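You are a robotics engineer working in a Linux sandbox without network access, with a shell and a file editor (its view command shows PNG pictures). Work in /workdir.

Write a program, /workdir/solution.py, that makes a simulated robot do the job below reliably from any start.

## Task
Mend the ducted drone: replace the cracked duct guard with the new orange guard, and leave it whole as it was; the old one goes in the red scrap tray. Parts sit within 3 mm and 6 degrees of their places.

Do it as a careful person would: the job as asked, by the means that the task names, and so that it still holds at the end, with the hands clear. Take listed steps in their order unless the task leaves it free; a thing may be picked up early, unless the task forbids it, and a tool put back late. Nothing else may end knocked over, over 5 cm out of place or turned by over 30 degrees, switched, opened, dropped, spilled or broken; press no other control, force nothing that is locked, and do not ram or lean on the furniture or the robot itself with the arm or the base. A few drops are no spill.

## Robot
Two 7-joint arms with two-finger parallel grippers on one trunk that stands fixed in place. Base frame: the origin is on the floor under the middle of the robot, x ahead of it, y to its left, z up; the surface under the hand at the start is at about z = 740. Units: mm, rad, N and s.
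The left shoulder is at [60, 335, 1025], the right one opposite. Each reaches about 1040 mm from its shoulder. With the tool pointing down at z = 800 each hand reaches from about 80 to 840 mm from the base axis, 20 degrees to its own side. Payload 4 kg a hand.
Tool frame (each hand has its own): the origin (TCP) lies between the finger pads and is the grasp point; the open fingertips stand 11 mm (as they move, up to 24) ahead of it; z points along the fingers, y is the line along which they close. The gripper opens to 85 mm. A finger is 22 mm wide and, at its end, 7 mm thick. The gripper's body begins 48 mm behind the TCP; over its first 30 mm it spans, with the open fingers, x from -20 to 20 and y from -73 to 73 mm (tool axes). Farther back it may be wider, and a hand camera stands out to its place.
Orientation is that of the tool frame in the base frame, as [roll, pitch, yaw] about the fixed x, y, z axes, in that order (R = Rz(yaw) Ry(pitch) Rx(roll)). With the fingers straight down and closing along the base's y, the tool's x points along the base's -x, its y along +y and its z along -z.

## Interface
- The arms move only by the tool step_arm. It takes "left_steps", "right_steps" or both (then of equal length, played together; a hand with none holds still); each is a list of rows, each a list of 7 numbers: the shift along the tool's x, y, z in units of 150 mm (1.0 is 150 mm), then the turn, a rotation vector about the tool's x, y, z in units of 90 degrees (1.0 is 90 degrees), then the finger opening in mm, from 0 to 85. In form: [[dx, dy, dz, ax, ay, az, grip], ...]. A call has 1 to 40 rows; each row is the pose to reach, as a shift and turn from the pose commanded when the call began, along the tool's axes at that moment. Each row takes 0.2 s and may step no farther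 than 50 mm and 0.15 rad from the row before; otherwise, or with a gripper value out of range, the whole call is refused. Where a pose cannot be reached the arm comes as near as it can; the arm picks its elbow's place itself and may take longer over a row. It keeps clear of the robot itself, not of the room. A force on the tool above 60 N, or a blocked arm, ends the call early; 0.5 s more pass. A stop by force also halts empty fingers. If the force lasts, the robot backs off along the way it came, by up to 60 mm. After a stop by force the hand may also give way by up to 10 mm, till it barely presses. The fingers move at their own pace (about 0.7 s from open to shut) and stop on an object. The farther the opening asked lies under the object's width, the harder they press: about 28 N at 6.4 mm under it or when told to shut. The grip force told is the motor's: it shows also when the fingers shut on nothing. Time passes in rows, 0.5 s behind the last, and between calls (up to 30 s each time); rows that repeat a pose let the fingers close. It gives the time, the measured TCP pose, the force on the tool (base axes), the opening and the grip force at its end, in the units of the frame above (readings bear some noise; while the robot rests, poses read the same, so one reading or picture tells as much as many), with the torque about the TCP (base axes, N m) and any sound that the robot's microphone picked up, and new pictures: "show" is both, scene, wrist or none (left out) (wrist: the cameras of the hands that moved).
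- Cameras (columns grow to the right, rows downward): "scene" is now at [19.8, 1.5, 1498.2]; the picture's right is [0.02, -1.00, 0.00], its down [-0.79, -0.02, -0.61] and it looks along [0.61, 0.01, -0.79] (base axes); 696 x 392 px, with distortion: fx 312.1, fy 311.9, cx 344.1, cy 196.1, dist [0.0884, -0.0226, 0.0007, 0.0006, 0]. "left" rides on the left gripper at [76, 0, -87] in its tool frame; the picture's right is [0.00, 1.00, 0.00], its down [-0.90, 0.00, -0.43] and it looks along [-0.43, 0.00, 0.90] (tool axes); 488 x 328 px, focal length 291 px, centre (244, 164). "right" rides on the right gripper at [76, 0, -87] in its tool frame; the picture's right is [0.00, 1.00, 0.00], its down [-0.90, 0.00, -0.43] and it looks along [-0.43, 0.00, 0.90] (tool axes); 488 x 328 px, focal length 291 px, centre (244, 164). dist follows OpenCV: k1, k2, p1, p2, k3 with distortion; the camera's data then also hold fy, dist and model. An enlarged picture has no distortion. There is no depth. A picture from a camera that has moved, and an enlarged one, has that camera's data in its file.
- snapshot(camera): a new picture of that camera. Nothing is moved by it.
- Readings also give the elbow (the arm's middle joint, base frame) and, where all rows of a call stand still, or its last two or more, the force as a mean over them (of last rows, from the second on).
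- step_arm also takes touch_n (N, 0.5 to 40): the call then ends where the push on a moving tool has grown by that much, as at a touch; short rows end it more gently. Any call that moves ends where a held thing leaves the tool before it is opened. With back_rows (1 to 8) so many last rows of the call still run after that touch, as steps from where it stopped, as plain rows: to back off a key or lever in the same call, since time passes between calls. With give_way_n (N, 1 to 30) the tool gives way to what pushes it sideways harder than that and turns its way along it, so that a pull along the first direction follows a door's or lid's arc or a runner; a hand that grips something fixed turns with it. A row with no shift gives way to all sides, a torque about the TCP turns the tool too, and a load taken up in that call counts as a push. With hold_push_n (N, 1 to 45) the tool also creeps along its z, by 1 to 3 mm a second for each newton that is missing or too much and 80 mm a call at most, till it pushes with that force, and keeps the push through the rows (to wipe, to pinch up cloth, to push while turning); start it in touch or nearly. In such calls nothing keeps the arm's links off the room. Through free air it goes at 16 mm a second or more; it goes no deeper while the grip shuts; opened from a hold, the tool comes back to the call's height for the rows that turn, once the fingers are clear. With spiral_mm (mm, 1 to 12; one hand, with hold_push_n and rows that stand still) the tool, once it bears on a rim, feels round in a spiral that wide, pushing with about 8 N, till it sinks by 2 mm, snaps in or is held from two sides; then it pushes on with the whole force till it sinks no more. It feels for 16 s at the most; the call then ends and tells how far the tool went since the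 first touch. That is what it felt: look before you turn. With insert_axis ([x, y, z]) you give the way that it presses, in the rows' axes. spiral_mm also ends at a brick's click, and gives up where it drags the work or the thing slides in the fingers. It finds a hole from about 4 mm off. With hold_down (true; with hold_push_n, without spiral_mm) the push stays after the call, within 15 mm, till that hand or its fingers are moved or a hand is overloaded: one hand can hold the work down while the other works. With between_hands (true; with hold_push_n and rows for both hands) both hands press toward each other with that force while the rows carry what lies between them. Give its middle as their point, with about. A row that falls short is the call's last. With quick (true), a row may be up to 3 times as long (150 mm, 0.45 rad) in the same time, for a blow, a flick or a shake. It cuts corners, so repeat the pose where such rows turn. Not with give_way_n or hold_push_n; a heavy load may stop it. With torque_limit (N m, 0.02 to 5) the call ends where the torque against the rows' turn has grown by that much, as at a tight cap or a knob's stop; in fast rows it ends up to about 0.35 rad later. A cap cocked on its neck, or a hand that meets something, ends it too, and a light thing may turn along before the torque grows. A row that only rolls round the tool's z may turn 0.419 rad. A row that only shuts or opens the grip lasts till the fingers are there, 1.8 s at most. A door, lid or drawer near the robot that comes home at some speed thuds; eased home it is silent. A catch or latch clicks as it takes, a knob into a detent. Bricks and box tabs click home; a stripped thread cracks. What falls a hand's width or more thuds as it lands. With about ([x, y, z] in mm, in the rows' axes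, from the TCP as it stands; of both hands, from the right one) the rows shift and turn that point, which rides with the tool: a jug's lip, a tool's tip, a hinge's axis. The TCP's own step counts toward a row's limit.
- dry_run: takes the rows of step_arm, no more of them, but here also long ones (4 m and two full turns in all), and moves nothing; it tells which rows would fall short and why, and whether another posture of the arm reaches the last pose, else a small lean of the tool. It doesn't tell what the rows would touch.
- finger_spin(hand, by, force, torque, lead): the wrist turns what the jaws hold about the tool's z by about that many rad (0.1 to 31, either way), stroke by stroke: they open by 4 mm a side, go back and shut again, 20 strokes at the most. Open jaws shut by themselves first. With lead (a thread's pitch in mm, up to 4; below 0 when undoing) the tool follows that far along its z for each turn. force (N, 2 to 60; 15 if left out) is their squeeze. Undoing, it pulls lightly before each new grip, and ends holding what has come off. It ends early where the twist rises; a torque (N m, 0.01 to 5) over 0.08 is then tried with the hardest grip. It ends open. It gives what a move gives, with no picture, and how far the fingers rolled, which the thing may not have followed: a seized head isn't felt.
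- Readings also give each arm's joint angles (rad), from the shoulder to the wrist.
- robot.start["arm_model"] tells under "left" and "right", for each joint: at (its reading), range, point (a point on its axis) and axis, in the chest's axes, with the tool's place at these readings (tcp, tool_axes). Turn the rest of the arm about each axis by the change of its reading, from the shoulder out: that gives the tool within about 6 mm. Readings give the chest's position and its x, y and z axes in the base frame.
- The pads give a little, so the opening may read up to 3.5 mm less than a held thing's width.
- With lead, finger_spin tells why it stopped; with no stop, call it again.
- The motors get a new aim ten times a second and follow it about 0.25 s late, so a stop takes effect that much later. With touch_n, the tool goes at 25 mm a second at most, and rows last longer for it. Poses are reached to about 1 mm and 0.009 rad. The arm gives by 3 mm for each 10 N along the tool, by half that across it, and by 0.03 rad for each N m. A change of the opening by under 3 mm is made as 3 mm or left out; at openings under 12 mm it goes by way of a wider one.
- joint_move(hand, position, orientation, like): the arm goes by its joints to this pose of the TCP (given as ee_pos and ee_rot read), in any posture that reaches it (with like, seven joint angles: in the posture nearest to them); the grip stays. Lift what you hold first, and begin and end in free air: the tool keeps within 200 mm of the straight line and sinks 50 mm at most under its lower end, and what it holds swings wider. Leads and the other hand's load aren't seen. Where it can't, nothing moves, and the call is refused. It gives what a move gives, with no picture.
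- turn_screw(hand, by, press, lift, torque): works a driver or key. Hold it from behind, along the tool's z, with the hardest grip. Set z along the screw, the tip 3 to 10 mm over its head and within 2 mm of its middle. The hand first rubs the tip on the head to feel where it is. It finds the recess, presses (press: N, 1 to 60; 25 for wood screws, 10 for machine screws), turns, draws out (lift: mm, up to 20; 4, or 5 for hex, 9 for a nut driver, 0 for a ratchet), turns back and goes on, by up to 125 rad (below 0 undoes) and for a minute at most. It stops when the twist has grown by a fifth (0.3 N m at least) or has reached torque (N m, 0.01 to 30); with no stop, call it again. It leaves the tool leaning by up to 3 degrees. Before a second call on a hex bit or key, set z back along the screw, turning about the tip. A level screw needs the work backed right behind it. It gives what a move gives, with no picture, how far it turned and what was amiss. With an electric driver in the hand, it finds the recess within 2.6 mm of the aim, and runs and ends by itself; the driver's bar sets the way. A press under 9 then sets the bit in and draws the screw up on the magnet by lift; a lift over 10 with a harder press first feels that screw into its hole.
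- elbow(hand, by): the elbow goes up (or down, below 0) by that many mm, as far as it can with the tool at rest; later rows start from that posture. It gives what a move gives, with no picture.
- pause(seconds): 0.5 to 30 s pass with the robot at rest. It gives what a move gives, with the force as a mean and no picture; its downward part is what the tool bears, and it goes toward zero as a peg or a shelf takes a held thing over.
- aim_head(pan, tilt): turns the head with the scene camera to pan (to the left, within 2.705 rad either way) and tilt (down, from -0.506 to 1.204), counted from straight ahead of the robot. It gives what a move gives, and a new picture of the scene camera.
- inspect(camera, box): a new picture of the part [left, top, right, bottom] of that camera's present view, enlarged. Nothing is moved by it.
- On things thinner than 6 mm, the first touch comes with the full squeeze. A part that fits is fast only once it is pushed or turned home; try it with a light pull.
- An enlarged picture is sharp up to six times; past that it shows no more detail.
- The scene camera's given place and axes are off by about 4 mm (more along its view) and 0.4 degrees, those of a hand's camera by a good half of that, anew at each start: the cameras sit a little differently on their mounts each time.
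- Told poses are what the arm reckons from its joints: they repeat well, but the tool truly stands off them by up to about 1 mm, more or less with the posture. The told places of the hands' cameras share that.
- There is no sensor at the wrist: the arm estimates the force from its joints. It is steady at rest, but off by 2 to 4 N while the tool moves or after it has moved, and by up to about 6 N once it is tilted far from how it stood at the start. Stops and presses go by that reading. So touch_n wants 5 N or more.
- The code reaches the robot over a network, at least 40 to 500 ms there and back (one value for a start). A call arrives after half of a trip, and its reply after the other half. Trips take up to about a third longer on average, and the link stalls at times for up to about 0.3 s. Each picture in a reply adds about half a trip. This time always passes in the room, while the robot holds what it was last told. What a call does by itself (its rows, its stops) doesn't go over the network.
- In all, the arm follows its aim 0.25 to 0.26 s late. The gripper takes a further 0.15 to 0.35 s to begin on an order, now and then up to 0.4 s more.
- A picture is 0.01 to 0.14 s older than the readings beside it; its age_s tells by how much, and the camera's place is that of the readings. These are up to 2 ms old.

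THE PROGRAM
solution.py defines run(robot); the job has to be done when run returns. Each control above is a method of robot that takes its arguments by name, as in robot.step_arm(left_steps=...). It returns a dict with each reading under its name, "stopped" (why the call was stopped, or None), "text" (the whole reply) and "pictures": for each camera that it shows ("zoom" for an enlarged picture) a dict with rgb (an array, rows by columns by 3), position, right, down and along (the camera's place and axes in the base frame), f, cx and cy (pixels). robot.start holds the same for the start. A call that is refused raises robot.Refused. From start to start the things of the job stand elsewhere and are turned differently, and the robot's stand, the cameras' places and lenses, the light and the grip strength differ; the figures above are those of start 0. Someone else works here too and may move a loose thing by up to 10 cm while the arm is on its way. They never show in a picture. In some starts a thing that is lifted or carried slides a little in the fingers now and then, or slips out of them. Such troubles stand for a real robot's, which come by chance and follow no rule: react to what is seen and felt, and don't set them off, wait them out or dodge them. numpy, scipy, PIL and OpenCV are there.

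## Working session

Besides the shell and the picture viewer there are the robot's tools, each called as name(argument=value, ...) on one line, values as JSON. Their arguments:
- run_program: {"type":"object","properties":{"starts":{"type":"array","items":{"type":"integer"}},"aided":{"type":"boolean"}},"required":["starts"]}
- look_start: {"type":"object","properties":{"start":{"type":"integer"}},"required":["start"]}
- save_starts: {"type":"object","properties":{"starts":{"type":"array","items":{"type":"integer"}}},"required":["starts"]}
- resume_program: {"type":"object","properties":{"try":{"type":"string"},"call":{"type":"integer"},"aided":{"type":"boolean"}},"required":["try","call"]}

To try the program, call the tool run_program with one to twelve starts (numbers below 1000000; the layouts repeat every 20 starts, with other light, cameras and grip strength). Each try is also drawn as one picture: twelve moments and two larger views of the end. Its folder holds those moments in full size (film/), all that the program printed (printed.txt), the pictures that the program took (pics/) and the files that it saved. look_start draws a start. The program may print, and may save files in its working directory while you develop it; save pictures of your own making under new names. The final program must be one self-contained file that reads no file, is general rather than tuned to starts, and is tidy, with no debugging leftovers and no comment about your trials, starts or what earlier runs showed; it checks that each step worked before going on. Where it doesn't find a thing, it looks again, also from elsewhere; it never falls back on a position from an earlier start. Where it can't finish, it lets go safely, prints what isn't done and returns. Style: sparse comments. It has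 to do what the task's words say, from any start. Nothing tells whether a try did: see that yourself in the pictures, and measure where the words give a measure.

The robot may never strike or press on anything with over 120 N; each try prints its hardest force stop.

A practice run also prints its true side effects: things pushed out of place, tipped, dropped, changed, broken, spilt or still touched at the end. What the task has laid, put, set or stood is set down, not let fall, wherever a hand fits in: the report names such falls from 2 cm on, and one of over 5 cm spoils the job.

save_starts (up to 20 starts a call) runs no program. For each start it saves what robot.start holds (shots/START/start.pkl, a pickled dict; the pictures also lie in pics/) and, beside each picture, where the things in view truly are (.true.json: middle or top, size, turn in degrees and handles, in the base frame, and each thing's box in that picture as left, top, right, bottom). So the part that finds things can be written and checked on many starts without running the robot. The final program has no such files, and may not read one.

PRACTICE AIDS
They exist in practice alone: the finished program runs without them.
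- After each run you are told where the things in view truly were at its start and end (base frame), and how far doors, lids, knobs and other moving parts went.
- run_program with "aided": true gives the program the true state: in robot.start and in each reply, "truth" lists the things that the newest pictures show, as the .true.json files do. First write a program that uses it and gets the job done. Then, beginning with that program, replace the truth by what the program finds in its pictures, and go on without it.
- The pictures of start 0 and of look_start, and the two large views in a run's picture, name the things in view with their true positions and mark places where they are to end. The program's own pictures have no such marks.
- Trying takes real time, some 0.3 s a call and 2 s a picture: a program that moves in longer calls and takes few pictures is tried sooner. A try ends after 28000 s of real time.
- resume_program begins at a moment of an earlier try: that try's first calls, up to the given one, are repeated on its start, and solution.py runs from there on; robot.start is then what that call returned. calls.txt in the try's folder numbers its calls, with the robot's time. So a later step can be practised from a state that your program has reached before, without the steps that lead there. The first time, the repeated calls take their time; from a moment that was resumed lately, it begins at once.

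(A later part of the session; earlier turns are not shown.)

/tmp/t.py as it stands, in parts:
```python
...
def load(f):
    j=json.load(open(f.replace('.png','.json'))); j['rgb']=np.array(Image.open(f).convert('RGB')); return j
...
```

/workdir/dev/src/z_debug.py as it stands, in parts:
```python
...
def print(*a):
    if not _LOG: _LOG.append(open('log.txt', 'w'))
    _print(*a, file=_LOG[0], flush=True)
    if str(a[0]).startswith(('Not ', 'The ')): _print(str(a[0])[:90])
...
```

```bash
cd /workdir && cat dev/src/a_vision.py
```

```text
"""Mend the ducted drone: swap its cracked duct guard for the new orange one.

Every thing is found by fitting the edges of its shape to the pictures.
Units are mm, N and degrees; poses are 4x4 matrices in the base frame.
"""
import copy
import functools
import itertools
from collections import namedtuple

import cv2
import numpy as np
from numpy.linalg import inv, norm
from scipy.spatial import cKDTree
from scipy.spatial.transform import Rotation

TABLE_Z = 740.0
BOARD_Z = 748.0
FRAME_Z = 781.0
TRAY_FLOOR = 4.0
DUCTS = [(-45, -45), (-45, 45), (45, -45), (45, 45)]
COLOURS = {
    "orange": (0.60, 0.31, 0.09),
    "red": (0.66, 0.18, 0.16),
    "green": (0.19, 0.55, 0.26),
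    "blue": (0.14, 0.33, 0.53),
    "white": (0.33, 0.33, 0.34),
    "grey": (0.33, 0.33, 0.34),
}


# ---------------------------------------------------------------- poses

def poses(rows):
    """Poses from rows of x, y, z, roll, pitch, yaw."""
    rows = np.atleast_2d(np.asarray(rows, float))
    result = np.tile(np.eye(4), (len(rows), 1, 1))
    result[:, :3, :3] = Rotation.from_euler("xyz", rows[:, 3:], degrees=True).as_matrix()
    result[:, :3, 3] = rows[:, :3]
    return result


def pose(x=0, y=0, z=0, roll=0, pitch=0, yaw=0):
    return poses([x, y, z, roll, pitch, yaw])[0]


def apply(at, points):
    return np.asarray(points, float) @ at[:3, :3].T + at[:3, 3]


def raised(at, height):
    return pose(z=height) @ at


def yaw_of(at):
    return np.degrees(np.arctan2(at[1, 0], at[0, 0]))


def tilt_of(at):
    return np.degrees(np.arccos(np.clip(at[2, 2], -1, 1)))


def level(at):
    return pose(*at[:3, 3], yaw=yaw_of(at))


def gap(a, b):
    return norm(a[:3, 3] - b[:3, 3])


def twist(a, b):
    return Rotation.from_matrix(a[:3, :3].T @ b[:3, :3]).as_rotvec()


def angle(a, b):
    return np.degrees(norm(twist(a, b)))


def between(a, b, share):
    result = pose(*(a[:3, 3] + share * (b[:3, 3] - a[:3, 3])))
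    result[:3, :3] = (Rotation.from_matrix(a[:3, :3]) * Rotation.from_rotvec(share * twist(a, b))).as_matrix()
    return result


def wrap(turn, period):
    return (turn + period / 2) % period - period / 2


# ---------------------------------------------------------------- shapes

def sampled(corners):
    """Points about 1 mm apart along a polyline, each followed by its direction."""
    corners = np.asarray(corners, float)
    rows = []
    for a, b in zip(corners, corners[1:]):
        count = max(1, round(norm(b - a)))
        rows += [[*(a + (b - a) * (k + 0.5) / count), *((b - a) / norm(b - a))] for k in range(count)]
    return np.array(rows)


class Shape:
    """The creases and round sides of a thing, and the solids that may hide them.

    skin: points that have its colour; marks: points that have not. rests: the ways it may lie, roughly.
    lookalikes: moves in its own frame that hardly change how it looks.
    twist: how far it turns about an edge that is pinched.
    """

    def __init__(self, colour=None, period=360, sure=0.45):
        self.colour, self.period, self.sure = colour, period, sure
        self.creases = np.zeros((0, 6))
        self.skin, self.marks = np.zeros((0, 3)), np.zeros((0, 3))
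        self.rests, self.lookalikes, self.twist = [np.eye(4)], [], 0
        self.rods, self.tubes, self.boxes = [], [], []

    @property
    def radius(self):
        return norm(self.creases[:, :2], axis=1).max()

    def path(self, corners, at=np.eye(4)):
        self.creases = np.vstack([self.creases, sampled(apply(at, corners))])

    def ring(self, radius, z, at=np.eye(4)):
        angles = np.linspace(0, 2 * np.pi, round(2 * np.pi * radius) + 1)
        self.path(np.c_[radius * np.cos(angles), radius * np.sin(angles), np.full(len(angles), z)], at)

    def tube(self, inner, outer, low, high, at=np.eye(4)):
        self.tubes.append((inv(at), inner, outer, low, high))

    def rod(self, radius, low, high, at=np.eye(4), bore=0):
        self.rods.append((at, radius, low, high))
        self.tube(bore, radius, low, high, at)

    def box(self, low, high, at=np.eye(4)):
        self.boxes.append((inv(at), np.array(low, float), np.array(high, float)))

    def lathe(self, profile, at=np.eye(4), bore=0):
        for radius, z in profile + ([(bore, profile[0][1]), (bore, profile[-1][1])] if bore else []):
            self.ring(radius, z, at)
        for (r0, z0), (r1, z1) in zip(profile, profile[1:]):
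            if r0 == r1:
                self.rod(r0, z0, z1, at, bore)
            elif z1 > z0:
                self.tube(bore, min(r0, r1), z0, z1, at)

    def paint(self, points, at=np.eye(4)):
        self.skin = np.vstack([self.skin, apply(at, points)])

    def edges(self, eye):
        rows = [self.creases]
        for at, radius, low, high in self.rods:
            x, y, _ = apply(inv(at), eye)
            if np.hypot(x, y) > radius:
                for bearing in np.arctan2(y, x) + np.array([1, -1]) * np.arccos(radius / np.hypot(x, y)):
                    side = radius * np.cos(bearing), radius * np.sin(bearing)
                    rows.append(sampled(apply(at, [(*side, low), (*side, high)])))
        return np.vstack(rows)

    def hides(self, points, eye, slack=0.15):
        """Which of the points the eye cannot see."""
        hidden = np.zeros(len(points), bool)
        for to_local, inner, outer, low, high in self.tubes:
            start = apply(to_local, points)
            ray = apply(to_local, eye) - start + 1e-9
            enter, leave = np.sort((np.array([[low + slack], [high - slack]]) - start[:, 2]) / ray[:, 2], axis=0)
            enter, leave = np.maximum(enter, 0), np.minimum(leave, 1)
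            start, ray = start[:, :2], ray[:, :2]
            closest = np.clip(-(start * ray).sum(1) / (ray * ray).sum(1), enter, leave)
            first, nearest, last = (norm(start + ray * t[:, None], axis=1) for t in (enter, closest, leave))
            hidden |= (enter < leave) & (nearest < outer - slack) & (np.maximum(first, last) > inner + slack)
        for to_local, low, high in self.boxes:
            start = apply(to_local, points)
            ray = apply(to_local, eye) - start + 1e-9
            enter, leave = np.sort([(low + slack - start) / ray, (high - slack - start) / ray], axis=0)
            hidden |= np.maximum(enter.max(1), 0) < np.minimum(leave.min(1), 1)
        return hidden


def frame_shape():
    shape = Shape(period=90, sure=0.33)
    shape.lathe([(15, 0), (15, 18), (13.5, 20.1), (5, 20.1), (5, 26), (4, 27)])
    for x, y in DUCTS:
        at = pose(x, y, yaw=np.degrees(np.arctan2(-y, -x)))
        shape.lathe([(8, 0), (8, 12.5), (6.6, 14)], at)
        shape.rod(1.2, 14, 19.5, at)
        shape.ring(13, 0, at)
        for side in (4.5, -4.5):
            shape.path([(14, side, 0), (36, side, 0)], at)
    return shape


def guard_shape(colour):
    shape = Shape(colour, period=90, sure=0.38)
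    shape.ring(16.4, 20)
    shape.tube(16.4, 30, 17.5, 20)
    for x, y in DUCTS:
        at = pose(x, y, yaw=np.degrees(np.arctan2(-y, -x)))
        shape.lathe([(36.9, 0), (36.9, 24)], at, bore=33.9)
        shape.lathe([(12, 0), (12, 4)], at, bore=8.6)
        for spoke in (at, at @ pose(yaw=120), at @ pose(yaw=240)):
            shape.box((12, -1.6, 0), (34, 1.6, 3.6), spoke)
            shape.paint([(35.4, 0, 24), (-35.4, 0, 24)], spoke)
            for side in (1.6, -1.6):
                shape.path([(13, side, 3.6), (33, side, 3.6)], spoke)
    for web in poses([(0, 0, 0, 0, 0, yaw) for yaw in range(0, 360, 90)]):
        shape.box((20, -10, 17.5), (54, 10, 20), web)
        shape.paint([(x, 0, 20) for x in range(22, 52, 5)], web)
    return shape


def propeller_shape(colour):
    shape = Shape(colour, period=120)
    shape.lathe([(6, 0), (6, 14), (4, 16)])
    pitch = 1 if colour == "green" else -1
    stations = [(5, 3.08, 1.88), (11.8, 5.5, 2.84), (21.6, 6.08, 2.3), (28.3, 4.45, 1.3), (31.7, 1.47, 0.35)]
    outline = [(r, side * width, 3 + side * pitch * rise)
               for side in (1, -1) for r, width, rise in stations[::side]]
    for blade in (pose(), pose(yaw=120), pose(yaw=240)):
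        shape.path(outline, blade)
        shape.tube(0, 6, -0.3, 0.3, blade @ pose(17, 0, 3, roll=23 * pitch) @ np.diag([2.3, 1, 1, 1]))
        shape.paint([(r, 0, z) for r in (11, 15, 19, 23, 27) for z in (1.5, 4.5)], blade)
    shape.rests += [pose(roll=180), pose(roll=90), pose(pitch=90), pose(pitch=-90)]
    shape.lookalikes, shape.twist = [pose(z=6, roll=180)], -67 * pitch
    return shape


def canopy_shape():
    """Its lens looks along -x."""
    shape = Shape("blue")
    shape.lathe([(22.9, 0), (22.9, 2.5)])
    shape.ring(5.2, 0)
    shape.rod(12.5, 2.5, 8)
    shape.lathe([(6, 14.9), (6, 20.3)], pose(z=19, pitch=-90))
    for at, (a, b, length) in ((pose(z=17.8), (11, 11, 6.2)),
                               (pose(z=17.8, roll=90), (11, 6.2, 11)),
                               (pose(z=17.8, pitch=90), (6.2, 11, 11))):
        shape.box((-a, -b, -length - 3.9), (a, b, length + 3.9), at)
        for x, y in itertools.product((a, -a), (b, -b)):
            shape.rod(3.9, -length, length, at @ pose(x, y))
    shape.paint([(x, y, 28) for x in (-8, 0, 8) for y in (-8, 0, 8)])
    for side in poses([(0, 0, 0, 0, 0, yaw) for yaw in range(0, 360, 90)]):
        shape.paint([(15, 9, 18), (15, -9, 18), (19, 0, 2.5), (12, 12, 0)], side)
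    shape.marks = np.array([(-20.3, 0, 19)] + [(-18, 6 * np.cos(turn), 19 + 6 * np.sin(turn)) for turn in range(6)])
    shape.rests += [pose(roll=180), pose(roll=108), pose(roll=-108), pose(pitch=108), pose(pitch=-90)]
    shape.lookalikes = [pose(yaw=90), pose(yaw=180), pose(yaw=270)]
    return shape


class TrayShape(Shape):
    """Only its outline counts: the foot of each wall that faces the eye, the rim of the others."""

    def __init__(self):
        super().__init__("red", period=90, sure=0.6)
        self.walls = poses([(0, 0, 0, 0, 0, yaw) for yaw in range(0, 360, 90)])
        for wall in self.walls:
            self.box((103, -106, 0), (107.7, 106, 21.3), wall)
            self.path([(107.7, -98, 21.3), (107.7, 98, 21.3)], wall)
            self.paint([(94, y, 5) for y in range(-90, 91, 30)], wall)

    def edges(self, eye):
        heights = [1 if apply(inv(wall), eye)[0] > 107.7 else 21.3 for wall in self.walls]
        return np.vstack([sampled(apply(wall, [(107.7, -98, z), (107.7, 98, z)]))
                          for wall, z in zip(self.walls, heights)])


def fingertip(opening):
    """How far the fingertips stand ahead of the TCP."""
    return np.interp(opening, (12, 26, 50, 60, 70, 85), (24.2, 23.7, 20.7, 18.6, 15.9, 10.5))


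def gripper_shape(opening):
    """In the tool frame; the creases are those of the pads' faces toward the camera."""
    shape = Shape()
    tip, face = fingertip(opening), opening / 2 + 0.1
    for side in (np.eye(4), np.diag([1.0, -1, 1, 1])):
        shape.path([(11, face + 6.6, tip - 10), (11, face + 6.6, tip - 35)], side)
        shape.path([(11, face + 1.6, tip - 6), (11, face + 1.6, tip - 35)], side)
        shape.path([(11, face + 0.7, tip - 2.2), (11, face + 6.1, tip - 2.2)], side)
        shape.path([(11, face + 2.1, tip - 36.2), (11, face + 5.1, tip - 36.2)], side)
        shape.box((-11, face, tip - 38), (11, face + 6.6, tip - 1), side)
        shape.box((-9, face + 5, tip - 45), (9, face + 15, tip - 8), side)
        shape.box((-13, face + 1, tip - 90), (13, 75, tip - 41), side)
    return shape


@functools.cache
def hand_outline(opening):
    """Points all over those faces of the fingers, the gripper's body and its camera that go ahead."""
    shape = gripper_shape(opening)
    shape.box((-40, -73, -200), (40, 73, -66))
    shape.box((40, -25, -130), (100, 25, -70))
    return np.vstack([apply(inv(to_local), [(x, y, high[2]) for x in np.linspace(low[0], high[0], 5)
                                            for y in np.linspace(low[1], high[1], 4 + int((high - low)[1] / 15))])
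                      for to_local, low, high in shape.boxes])


class Body:
    def __init__(self, name, shape, at):
        self.name, self.shape, self.pose = name, shape, at
        self.fallen = False

    def turn_near(self, yaw):
        """Takes, of the poses that look alike, the one whose yaw is nearest to this."""
        now = yaw_of(self.pose)
        self.pose = self.pose @ pose(yaw=yaw + wrap(now - yaw, self.shape.period) - now)


# ---------------------------------------------------------------- pictures

def camera_of(picture):
    camera = pose(*picture["position"])
    axes = np.array([picture[key] for key in ("right", "down", "along")]).T
    camera[:3, :3] = Rotation.from_matrix(axes).as_matrix()
    return camera


def lookup(image, uv, method=cv2.INTER_LINEAR):
    return cv2.remap(image, np.asarray(uv, np.float32), None, method)


def doubled(dx, dy):
    """The direction across an edge as a doubled angle, which ignores which side is the brighter."""
    return np.array([dy * dy - dx * dx, -2 * dx * dy]) / (dx * dx + dy * dy + 1e-9)


def variety(cos, sin):
    """Edges that all run one way fit any straight line, so they count for less."""
    return 1 - 0.7 * (cos.mean(-1) ** 2 + sin.mean(-1) ** 2)


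class View:
    def __init__(self, picture, mount=np.eye(4)):
        camera = camera_of(picture) @ mount
        self.eye, self.to_camera = camera[:3, 3], inv(camera)
        self.focal = picture["f"]
        self.centre = np.array([picture["cx"], picture["cy"]]) - 0.5
        self.rgb = cv2.GaussianBlur(picture["rgb"].astype(np.float32), (0, 0), 1.0)
        self.trace((self.rgb + 8) ** 0.6)

    def trace(self, tone):
        gx, gy = cv2.Scharr(tone, -1, 1, 0) / 32, cv2.Scharr(tone, -1, 0, 1) / 32
        xx, xy, yy = (gx * gx).sum(2), (gx * gy).sum(2), (gy * gy).sum(2)
        self.slopes = np.dstack([xx - yy, 2 * xy, xx + yy])
        self.grain = max(0.12 ** 2, 6 * np.percentile(xx + yy, 30))
        self.directions = self.slopes[..., :2] / (self.slopes[..., 2:] + 2 * self.grain)

    def reds(self):
        """The same view with no edges but those between red and other colours."""
        share = np.clip(self.rgb[..., 0] / (self.rgb.sum(2) + 10), 0.47, 0.53)
        view = copy.copy(self)
        view.trace(cv2.GaussianBlur(np.dstack([60 * share] * 3), (0, 0), 1.5))
        return view

    def scale(self, point):
        return self.focal / apply(self.to_camera, point)[2]

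    def project(self, points):
        local = apply(self.to_camera, points)
        return local[..., :2] / np.maximum(local[..., 2:], 1) * self.focal + self.centre

    def covers(self, points):
        uv = self.project(points)
        return ((uv > 3) & (uv < np.array(self.rgb.shape[1::-1]) - 4)).all(-1)

    def sees(self, points, placed):
        seen = self.covers(points)
        for shape, at in placed:
            back = inv(at)
            seen[seen] = ~shape.hides(apply(back, points[seen]), apply(back, self.eye))
        return seen

    def outline(self, group, others, most):
        """The visible edge points of the placed shapes and their directions."""
        rows = []
        for shape, at in group:
            edges = shape.edges(apply(inv(at), self.eye))
            rows.append(np.c_[apply(at, edges[:, :3]), edges[:, 3:] @ at[:3, :3].T])
        rows = np.vstack(rows)
        rows = rows[self.covers(rows[:, :3])]
        rows = rows[::len(rows) // (2 * most) + 1]
        rows = rows[self.sees(rows[:, :3], group + others)]
        return rows[:, :3], rows[:, 3:]

    def scores(self, points, directions, moves, blur):
        """How well the edges run along those of the picture after each move."""
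        field = cv2.GaussianBlur(self.directions, (0, 0), max(blur, 0.5))
        points = np.c_[points, np.ones(len(points))].T.astype(np.float32)
        directions = directions.T.astype(np.float32)
        result = []
        for k in range(0, len(moves), 1000):
            seen = (self.to_camera @ moves[k:k + 1000]).astype(np.float32)
            x, y, z = (seen[:, axis] @ points for axis in range(3))
            dx, dy, dz = (seen[:, axis, :3] @ directions for axis in range(3))
            x, y = x / z, y / z
            dx, dy = dx - x * dz, dy - y * dz
            found = lookup(field, np.dstack([x * self.focal + self.centre[0], y * self.focal + self.centre[1]]))
            cos, sin = doubled(dx, dy)
            result.append((found[..., 0] * cos + found[..., 1] * sin).mean(1) * variety(cos, sin))
        return np.concatenate(result)

    def snap(self, points, directions, reach):
        """For each point: the edge's normal in the picture, the way to the nearest such edge, its weight."""
        uv = self.project(points)
        along = self.project(points + 0.1 * directions) - uv
        normals = along[:, ::-1] * (-1, 1) / (norm(along, axis=1)[:, None] + 1e-9)
        steps = np.arange(-np.ceil(reach) - 1, np.ceil(reach) + 1.1, 0.5)
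        found = lookup(self.slopes, uv[:, None] + steps[:, None] * normals[:, None], cv2.INTER_CUBIC)
        nx, ny = normals.T[:, :, None]
        across = found[..., 0] * (nx * nx - ny * ny) + found[..., 1] * 2 * nx * ny
        power = np.sqrt(np.maximum(across + found[..., 2], 0) / 2)
        left, middle, right = power[:, :-2], power[:, 1:-1], power[:, 2:]
        weight = np.where((middle > left) & (middle >= right) & (across > 0.6 * found[..., 2])[:, 1:-1],
                          middle ** 2 / (middle ** 2 + self.grain), 0)
        best = (weight * middle ** 0.25 * np.exp(-(steps[1:-1] / reach) ** 2)).argmax(1)
        left, middle, right, weight = (a[np.arange(len(best)), best] for a in (left, middle, right, weight))
        offsets = steps[best + 1] + 0.25 * (left - right) / np.minimum(left - 2 * middle + right, -1e-9)
        return normals, np.where(weight > 0, offsets, 0), weight

    def has_colour(self, colour):
        chroma = (self.rgb + 1) / (self.rgb + 1).sum(2, keepdims=True)
        apart = {name: norm(chroma - np.float32(shares), axis=2) for name, shares in COLOURS.items()}
        return np.float32(apart[colour] <= np.min(list(apart.values()), axis=0))

    def colour_share(self, shape, at, others):
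        """The share of the visible skin and marks that look as they should."""
        points = apply(at, np.vstack([shape.skin, shape.marks]))
        seen = self.sees(points, [(shape, at)] + others)
        right = lookup(self.has_colour(shape.colour), self.project(points)[None])[0].round()
        right[len(shape.skin):] = 1 - right[len(shape.skin):]
        return right[seen].mean() if seen.sum() > 2 else 0.6

    def tints(self, colour, points, moves, blur):
        """How much of the colour, and of its shade, the points have after each move."""
        shade = self.rgb.mean(2) / np.percentile(self.rgb, 70)
        shade = {"white": 2 * shade - 0.6, "grey": 1.8 - 2 * shade}.get(colour, 1)
        field = cv2.GaussianBlur(self.has_colour(colour) * np.float32(np.clip(shade, 0, 1)), (0, 0), blur)
        chunks = np.array_split(moves, len(moves) // 5000 + 1)
        return np.concatenate([lookup(field, self.project(points @ chunk[:, :3, :3].transpose(0, 2, 1)
                                                          + chunk[:, None, :3, 3])).mean(1) for chunk in chunks])


class Match:
    """A rigid move of some bodies, given in the axes of a pivot, that lays their edges on the pictures'."""

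    def __init__(self, views, bodies, others, pivot):
        self.views, self.bodies, self.pivot = views, bodies, pivot
        self.others = [(body.shape, body.pose) for body in others if body not in bodies]
        self.scale = views[0].scale(pivot[:3, 3])
        self.step, self.quality = np.zeros(6), 0.0

    def moves(self, steps):
        return self.pivot @ poses(steps) @ inv(self.pivot)

    def placed(self, step):
        move = self.moves(step)[0]
        return [(body.shape, move @ body.pose) for body in self.bodies]

    @property
    def found(self):
        return self.placed(self.step)[0][1]

    def search(self, span, sigma, guesses=1):
        """Tries steps within span, then refines the best ones against a prior of spread sigma."""
        for step in self.scan(np.array(span, float), guesses):
            self.weigh(*self.refine(step, np.array(sigma, float)))
        return self

    def weigh(self, step, quality):
        if quality > self.quality + 0.01 and not self.on_twin(step):
            self.step, self.quality = step, quality

    def on_twin(self, step):
        """Whether the step lays the body on another that looks like it."""
        shape, at = self.placed(step)[0]
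        spot = self.views[0].project(at[:3, 3])
        return any(norm(self.views[0].project(place[:3, 3]) - spot) < 12 * self.scale for other, place in self.others
                   if shape.colour and other.colour == shape.colour)

    def scan(self, span, guesses):
        view = self.views[0]
        points, directions = view.outline(self.placed(np.zeros(6)), self.others if guesses == 1 else [], 160)
        if len(points) < 12:
            return []
        lever = np.sqrt(np.mean(norm(points - self.pivot[:3, 3], axis=1) ** 2))
        unit = np.repeat([1, np.degrees(1 / lever)], 3)
        finest = max(0.5, 1.2 / self.scale)
        cell = finest
        while np.prod(2 * np.ceil(span / unit / cell) + 1) > 20000 * guesses:
            cell *= 1.1

        def ranked(middle, counts, cell):
            axes = [np.arange(-n, n + 1) for n in counts]
            steps = middle + np.stack(np.meshgrid(*axes), -1).reshape(-1, 6) * unit * cell
            return steps[np.argsort(-view.scores(points, directions, self.moves(steps), 0.45 * cell * self.scale))]

        rest, found = ranked(np.zeros(6), np.ceil(span / unit / cell), cell), []
        while len(rest) and len(found) < guesses:
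            step, size = rest[0], cell
            rest = rest[np.abs((rest - step) / unit).max(1) > 3.5 * cell]
            while size > finest:
                size /= 2
                step = ranked(step, 2 * (span > 0), size)[0]
            found.append(step)
        return found

    def refine(self, step, sigma):
        for reach in (1.5, 1.0, 0.7, 0.5):
            group, slopes, errors, weights = self.placed(step), [], [], []
            nudges = self.moves(step + 0.01 * np.eye(6)) @ inv(self.moves(step)[0])
            for view in self.views:
                points, directions = view.outline(group, self.others, 500)
                if len(points) < 12:
                    return step, 0.0
                scale = view.scale(points.mean(0))
                normals, offsets, weight = view.snap(points, directions, max(reach * scale, 1.2 + reach))
                shifts = np.array([view.project(apply(nudge, points)) for nudge in nudges]) - view.project(points)
                noise = np.hypot(0.4, 0.1 * scale)
                slopes.append((shifts * normals).sum(2).T / 0.01 / noise)
                errors.append(offsets / noise)
                weights.append(weight)
            slopes, errors, weights = np.vstack(slopes), np.concatenate(errors), np.concatenate(weights)
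            change = np.zeros(6)
            for _ in range(6):
                trust = weights / (1 + ((errors - slopes @ change) / (1 + 2 * reach)) ** 2) ** 2
                # Neighbouring points share their errors, so each counts for less than one.
                weighted = 0.2 * slopes.T * trust
                change = np.linalg.solve(weighted @ slopes + np.diag(sigma ** -2), weighted @ errors - step / sigma ** 2)
            step = step + change
        quality = np.mean(weights * (np.abs(errors - slopes @ change) < 1.8))
        painted = [(shape, at) for shape, at in group if shape.colour]
        if painted and self.views[0].colour_share(*painted[0], self.others + group) < 0.4:
            quality = 0.0
        return step, quality

    def accept(self):
        if self.quality < self.bodies[0].shape.sure:
            return False
        for body, (_, at) in zip(self.bodies, self.placed(self.step)):
            body.pose = at
        return True


class FreeMatch(Match):
    """A match of one part that may lie at any slant."""

    def scan(self, span, guesses):
        """Random steps, of which the best breed ever closer ones."""
        random = np.random.default_rng(0)
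        (shape, at), = self.placed(np.zeros(6))
        outlines = [view.outline([(shape, at)], [], 80) for view in self.views]
        if min(len(points) for points, _ in outlines) < 12:
            return []
        shifts = np.concatenate([[view.project(apply(move, points)) - view.project(points)
                                  for move in self.moves(np.diag(span / 2))]
                                 for view, (points, _) in zip(self.views, outlines)], axis=1)
        unit = span / 2 / norm(shifts, axis=2).mean(1) * self.scale
        cell = max(1.5, (np.prod(np.maximum(2 * span / unit, 12)) / 10000 / guesses) ** (1 / 6))
        steps = random.uniform(-span, span, (10000 * guesses, 6))
        for size, kept in zip(cell * np.array([1, 0.7, 0.5, 0.35, 0.25, 0.2]), (40, 20, 10, 5, 2, 1)):
            moves, blur = self.moves(steps), 0.45 * size * self.scale
            score = sum(view.scores(*outline, moves, blur) + 0.4 * view.tints(shape.colour, apply(at, shape.skin), moves, blur)
                        for view, outline in zip(self.views, outlines))
            steps = steps[np.argsort(-score)]
            firsts = np.unique(np.round(steps / unit / cell / 3), axis=0, return_index=True)[1]
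            best = steps[np.sort(firsts)[:kept * guesses]]
            brood = np.repeat(best, 1000 // kept, axis=0)
            steps = np.vstack([best, np.clip(brood + random.normal(0, 0.7 * size * unit, brood.shape), -span, span)])
        return best

    def weigh(self, step, quality):
        """A pose counts for more where its colours are right, for less where it is mostly hidden or edge-on."""
        (shape, at), = placed = self.placed(step)
        if 1.3 * quality > self.quality:
            factors, telling = [], 0.6 if shape.colour in ("white", "grey") else 0.9
            for view in self.views:
                points, directions = view.outline(placed, [], 200)
                along = view.project(points + 0.1 * directions) - view.project(points)
                factors.append((0.4 + telling * view.colour_share(shape, at, self.others))
                               * min(view.sees(points, self.others).mean() / 0.7, 1)
                               * min(variety(*doubled(*along.T)) / 0.85, 1))
            super().weigh(step, quality * np.mean(factors))


class RestingMatch(FreeMatch):
    """A free match in which the part lies on the table or on another thing."""

    def weigh(self, step, quality):
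        points, *props = (apply(at, shape.creases[:, :3]) for shape, at in self.placed(step) + self.others)
        lowest = points[:, 2].min()
        if TABLE_Z - 12 < lowest and (lowest < BOARD_Z + 14 or cKDTree(np.vstack(props)).query(points)[0].min() < 10):
            super().weigh(step, quality)


def quality_of(match):
    return match.quality


def any_pose(views, part, others, middle, span, guesses, hint=None):
    """The best match of a part that may lie any way up, its middle within span of a place."""
    def match(at, pivot, span, guesses):
        return RestingMatch(views, [Body(part.name, part.shape, at)], others, pivot).search(span, [99] * 6, guesses)

    shape, pivot = part.shape, pose(*middle)
    tries = [] if hint is None else [match(hint, level(hint), (12, 12, 25, 10, 10, 10), 4)]
    for k, rest in enumerate(shape.rests):
        if not tries or tries[-1].quality < 0.8:
            turns = (42, 42, shape.period / 2 if k < 2 else 180)
            tries.append(match(pivot @ rest @ pose(z=-part.kind.top / 2), pivot, (*span, *turns), guesses))
    found = max(tries, key=quality_of).found
    return max(tries + [match(found @ move, found, (2, 2, 4, 5, 5, 5), 2) for move in shape.lookalikes], key=quality_of)
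```

```bash
cd /workdir && ls runs | tail -5; ls runs/*026_start43* | head -20; python dev/brief.py 026_start40 | head -70; cat dev/brief.py
```

```text
025_start42
025_start43
025_start45
026_start40
026_start43
calls.txt
film
film.png
log.txt
m001.jpg
m002.jpg
m003.jpg
m004.jpg
m005.jpg
m006.jpg
m007.jpg
m008.jpg
m009.jpg
m010.jpg
m011.jpg
m012.jpg
m013.jpg
m014.jpg
m015.jpg
m016.jpg
DROP canopy 76.57006577946939
rec [((389, 55, 754), 73, 0)] peer
   grip main [388, 55, 773, -17, 0] part [388, 55, 740, 162, 0] blocked 0 0s
DROP canopy 68.1779579496714
rec [((359, 47, 754), 46, 0)] peer
   grip main [357, 46, 773, -42, 1] part [358, 46, 740, 137, 1] blocked 0 0s
DROP canopy 77.20243160512553
rec [((317, 66, 754), 146, 0)] peer
   grip main [316, 66, 773, 55, 0] part [316, 66, 739, -125, 0] blocked 0 0s
DROP canopy 75.3484685425509
rec [((355, 2, 761), 9, 94)] peer
   grip over [347, -3, 775, 97, 28] part [351, 15, 761, -171, 93] blocked 0 0s
== turn_up right canopy
rec [((383, -40, 754), -164, 0)] peer
   grip main [381, -40, 774, -74, 1] part [382, -40, 741, -74, 1] blocked 0 0s
DROP canopy 65.80273882620028
rec [((377, 46, 754), 129, 0)] peer
   grip main [376, 45, 772, 38, 0] part [376, 45, 739, -141, 0] blocked 0 0s
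   REF  it found no way there; nothing moved
   REF  it found no way there; nothing moved
   REF  it found no way there; nothing moved
   REF  it found no way there; nothing moved
   REF  it found no way there; nothing moved
   ! the right arm was stopped: stopped in row 2 (right hand): the arm was blocked; the commanded pose is now t
rec [((380, -36, 754), -69, 180)]
   ! the right arm was stopped: stopped in row 4 (right hand): the arm was blocked (upper arm on something outs
rec [((380, -36, 754), -69, 180)]
   ! the right arm was stopped: stopped in row 4 (right hand): the arm was blocked (upper arm on something outs
Not done the canopy could not be brought to its place
rec [((380, -36, 754), -69, 180)]
Not done, as the right arm was stopped: stopped in row 4 (ri
import sys,re
f='runs/%s/log.txt'%sys.argv[1]; a=int(sys.argv[2]) if len(sys.argv)>2 else 0; b=int(sys.argv[3]) if len(sys.argv)>3 else 10**9
out=[]
for l in open(f).read().split('\n'):
    if l.startswith('== recover'):
        t=eval(l[l.index('['):]); t=sorted({(tuple(int(v) for v in c),int(y),int(k)) for c,z,y,k in t}); out.append('rec %s'%[x for x in t if x[2]>0 or x[0][2]!=803])
    elif l.startswith('DROP') or l.startswith('Not') or l.startswith('== turn_up') or l.startswith('== put_aside'): out.append(l[:60])
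    elif l.startswith('REFUSED'): out.append('   REF '+l[l.index('}')+1:][:110])
    elif l.startswith('   grip'): out.append(re.sub(r'\.\d+','',l))
    elif l.startswith('Once more') and 'as drop' not in l: out.append('   ! '+l[14:120])
    elif l.startswith('== peer'): out.append('   peer')
s='\n'.join(out[a:b]).replace('\n   peer',' peer'); print(s)
```

```bash
cd /workdir && grep -n -B22 -A6 "arm was blocked" runs/026_start40/log.txt | cut -c1-260 | head -70; echo; grep -n "canopy" runs/026_start43/log.txt | cut -c1-200 | head -20
```

```text
274-   m101 @179 canopy+0 q=0.98 [376.69, 45.51, 740.0, -141.46, 1.03] step=[0.02, -0.22, 0.28, 0.21, 1.28, 0.14] TRUE [377.0, 46.0] z=740.0 yaw=129.0 tilt=0 (0.8s)
275-#180 t=462.1 step_ r rows=1 p=[374.8, 45.9, 813.3] F=[-1.7, 0.2, -0.5] op=50.5 gf=0.1 el=[302.0, -178.0, 1333.0] j7=2.559 
276-#181 t=464.8 step_ r rows=11 p=[375.6, 45.6, 772.9] F=[-0.8, -0.8, 1.6] op=50.5 gf=0.0 el=[316.0, -161.0, 1313.0] j7=2.524 
277-#182 t=465.6 step_ r rows=1 p=[375.7, 45.8, 773.2] F=[-0.9, -0.9, 0.1] op=50.5 gf=0.0 el=[314.0, -160.0, 1314.0] j7=2.505 
278-#183 t=468.0 step_ r rows=6 p=[375.7, 45.8, 773.4] F=[-0.8, -1.1, 0.4] op=30.1 gf=27.8 el=[314.0, -160.0, 1314.0] j7=2.506 
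279-#184 t=470.9 step_ r rows=12 p=[375.7, 45.7, 780.7] F=[-0.3, -0.5, -2.4] op=30.1 gf=27.5 el=[311.0, -164.0, 1318.0] j7=2.512 
280-#185 t=472.3 step_ r rows=4 p=[375.8, 46.0, 795.5] F=[0.4, 0.4, -1.5] op=30.1 gf=28.1 el=[308.0, -170.0, 1325.0] j7=2.522 
281-   m102 @186 canopy+0 q=0.80 [376.66, 46.36, 761.64, -142.05, 1.65] step=[-0.1, 0.55, 0.46, -0.2, -0.81, 0.61] TRUE [377.0, 46.0] z=762.0 yaw=128.0 tilt=0 (0.1s)
282-#187 t=474.1 step_ r rows=4 p=[376.0, 45.8, 930.3] F=[-0.8, 0.2, -1.9] op=30.1 gf=27.2 el=[261.0, -216.0, 1377.0] j7=2.644 
283-REFUSED joint_move {'hand': 'right', 'position': [369.42, 0.11, 960.0], 'orientation': [1.92, -1.02, 3.1], 'like': [0.1, 0.8, 0.0, 2.06, -1.37, 1.44, -2.9]} it found no way there; nothing moved
284-#188 t=477.6 joint r rows=0 p=[373.1, 23.0, 945.5] F=[-1.6, -1.6, -1.9] op=30.1 gf=28.0 el=[302.0, -288.0, 1367.0] j7=3.03 
285-REFUSED joint_move {'hand': 'right', 'position': [369.42, 0.11, 960.0], 'orientation': [1.92, -1.02, 3.1], 'like': [0.1, 0.8, 0.0, 2.06, -1.37, 1.44, -2.9]} it found no way there; nothing moved
286-#189 t=479.3 joint r rows=0 p=[371.4, 11.7, 953.0] F=[-2.9, -0.5, -4.4] op=30.1 gf=27.7 el=[347.0, -380.0, 1329.0] j7=3.047 
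287-REFUSED joint_move {'hand': 'right', 'position': [369.42, 0.11, 960.0], 'orientation': [1.92, -1.02, 3.1], 'like': [0.1, 0.8, 0.0, 2.06, -1.37, 1.44, -2.9]} it found no way there; nothing moved
288-REFUSED joint_move {'hand': 'right', 'position': [370.41, 5.9, 956.5], 'orientation': [2.09, -0.86, 3.12], 'like': [0.16, 0.74, 0.0, 1.94, -1.23, 1.37, -2.96]} it found no way there; nothing moved
289-#190 t=480.4 step_ r rows=2 p=[370.8, 5.4, 956.9] F=[-2.7, 0.6, -3.9] op=30.1 gf=27.8 el=[366.0, -444.0, 1290.0] j7=3.047 
290-REFUSED joint_move {'hand': 'right', 'position': [369.42, 0.11, 960.0], 'orientation': [1.92, -1.02, 3.1], 'like': [0.1, 0.8, 0.0, 2.06, -1.37, 1.44, -2.9]} it found no way there; nothing moved
291-#191 t=481.4 step_ r rows=2 p=[369.0, -0.2, 960.3] F=[-3.7, 0.0, -3.6] op=30.1 gf=28.2 el=[378.0, -516.0, 1228.0] j7=3.053 
292-#192 t=482.3 elbow r rows=0 p=[369.2, -0.3, 959.9] F=[-3.7, -0.1, -3.4] op=30.1 gf=27.7 el=[378.0, -516.0, 1228.0] j7=3.053  right hand out of reach, approached as far as the arm can: row 1
293-#193 t=485.4 step_ r rows=12 p=[369.1, 0.4, 795.0] F=[-3.1, 0.5, -3.0] op=30.1 gf=27.6 el=[396.0, -578.0, 974.0] j7=2.669 
294-#194 t=487.6 step_ r rows=4 p=[369.0, 0.4, 795.1] F=[-3.2, 0.4, -2.9] op=74.7 gf=0.1 el=[396.0, -578.0, 974.0] j7=2.669 
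295-#195 t=488.5 step_ r rows=2 p=[368.1, 1.7, 855.1] F=[-3.5, 0.0, -4.1] op=74.7 gf=0.0 el=[397.0, -582.0, 1023.0] j7=2.581 
296:#196 t=489.5 step_ r rows=2 p=[367.1, 3.3, 880.3] F=[-2.5, -0.7, -3.8] op=74.7 gf=0.1 el=[397.0, -582.0, 1043.0] j7=2.557 stopped in row 2 (right hand): the arm was blocked; the commanded pose is now the measured one
297:Once more, as the right arm was stopped: stopped in row 2 (right hand): the arm was blocked; the commanded pose is now the measured one
298-== recover canopy [([380.0, -36.0, 754.0], [740.0, 768.0], -69.0, 180), ([380.0, -36.0, 754.0], [740.0, 768.0], -69.0, 180)]
299-#199 t=491.7 step_ r rows=5 p=[367.2, 3.3, 880.1] F=[-2.5, -0.6, -3.9] op=84.9 gf=0.1 el=[397.0, -582.0, 1042.0] j7=2.557 
300:#200 t=492.9 step_ r rows=7 p=[358.8, -0.1, 883.4] F=[-1.7, 0.8, -4.0] op=84.9 gf=0.0 el=[397.0, -582.0, 1042.0] j7=2.543 stopped in row 4 (right hand): the arm was blocked (upper arm on something outside); the commanded pose is now the measured one
301:Once more, as the right arm was stopped: stopped in row 4 (right hand): the arm was blocked (upper arm on something outside); the commanded pose is now the measured one
302-== recover canopy [([380.0, -36.0, 754.0], [740.0, 768.0], -69.0, 180), ([380.0, -36.0, 754.0], [740.0, 768.0], -69.0, 180)]
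303-#203 t=494.7 step_ r rows=5 p=[358.3, 0.7, 883.6] F=[-2.0, 0.0, -3.8] op=84.9 gf=0.0 el=[397.0, -582.0, 1042.0] j7=2.545 
304:#204 t=495.9 step_ r rows=7 p=[351.6, -2.9, 886.3] F=[-2.9, 0.7, -3.3] op=84.9 gf=0.1 el=[397.0, -582.0, 1042.0] j7=2.531 stopped in row 4 (right hand): the arm was blocked (upper arm on something outside); the commanded pose is now the measured one
305:Once more, as the right arm was stopped: stopped in row 4 (right hand): the arm was blocked (upper arm on something outside); the commanded pose is now the measured one
306-Not done the canopy could not be brought to its place
307-== recover canopy [([380.0, -36.0, 754.0], [740.0, 768.0], -69.0, 180), ([380.0, -36.0, 754.0], [740.0, 768.0], -69.0, 180)]
308-#207 t=497.7 step_ r rows=5 p=[351.2, -2.4, 886.5] F=[-2.2, 0.2, -3.0] op=84.9 gf=0.1 el=[397.0, -582.0, 1042.0] j7=2.532 
309:#208 t=498.9 step_ r rows=7 p=[345.5, -6.2, 888.9] F=[-2.9, 1.4, -3.6] op=84.9 gf=0.0 el=[397.0, -582.0, 1042.0] j7=2.524 stopped in row 4 (right hand): the arm was blocked (upper arm on something outside); the commanded pose is now the measured one
310:Not done, as the right arm was stopped: stopped in row 4 (right hand): the arm was blocked (upper arm on something outside); the commanded pose is now the measured one. Still to do: put the cracked guard in the scrap tray; put the orange guard on; put the 
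311-#209 t=499.8 joint l rows=0 p=[400.2, 380.4, 1000.1] F=[2.0, -0.2, 0.1] op=50.5 gf=0.0 el=[117.0, 348.0, 1441.0] j7=2.761 
312-#210 t=500.8 step_ r rows=2 p=[342.4, -3.2, 929.7] F=[-3.1, -2.3, -4.6] op=84.9 gf=0.1 el=[393.0, -583.0, 1072.0] j7=2.463 
313-#211 t=505.9 joint r rows=0 p=[399.8, -380.3, 1000.3] F=[-0.6, -0.3, -1.0] op=84.9 gf=0.1 el=[116.0, -346.0, 1441.0] j7=2.756 

23:   m14 @20 canopy+0 q=0.67 [569.32, 90.78, 802.23, -0.66, 0.22] step=[-0.55, 0.1, 1.99, -0.26, -0.28, -0.81] TRUE [570.0, 90.0] z=801.0 yaw=-90.0 tilt=0 (0.5s)
```

View /workdir/runs/026_start43/film.png

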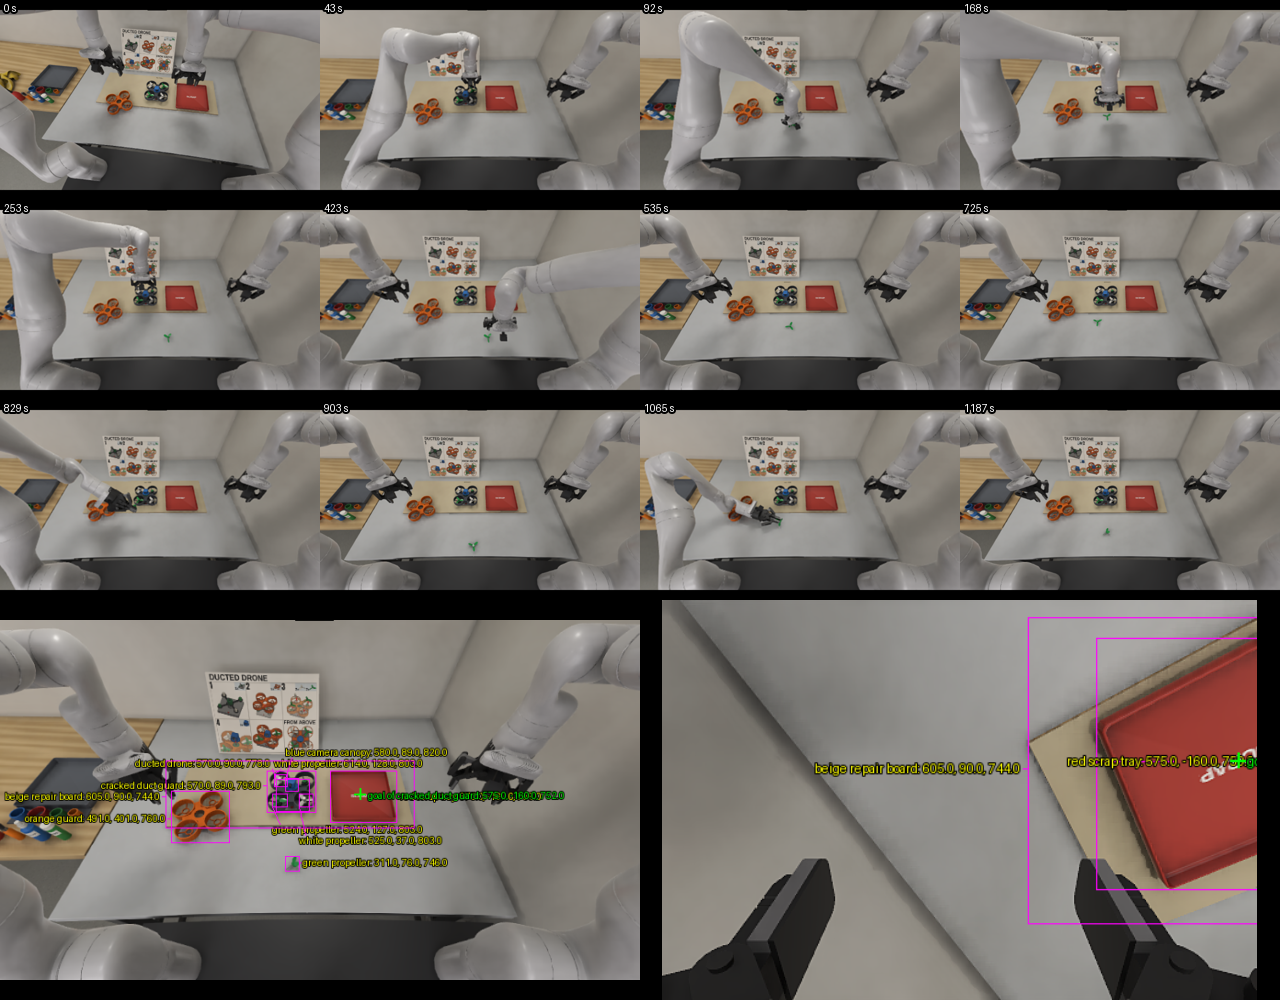

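```bash
cd /workdir && python - <<'E'
import pickle
R=pickle.load(open('runs/026_start43/rec.pkl','rb'))
last={}
for r in R:
    for x in r['truth']:
        if 'centre' in x and ('canopy' in x['name'] or 'orange' in x['name']):
            k=(tuple(x['centre']),x['yaw'],x['tilt'])
            if last.get(x['name'])!=k: print(r['n'],x['name'],k); last[x['name']]=k
E
grep -n "^#\|^==\|DROP\|REFUSED" runs/026_start43/log.txt | cut -c1-150 | wc -l
```

```text
1 orange guard ((465.0, 342.0, 760.0), -153.0, 0)
1 blue camera canopy ((570.0, 90.0, 815.0), -90.0, 0)
111 orange guard ((488.0, 394.0, 760.0), -155.0, 0)
152 blue camera canopy ((580.0, 89.0, 820.0), -102.0, 15)
180 orange guard ((491.0, 401.0, 760.0), -156.0, 0)
439
```

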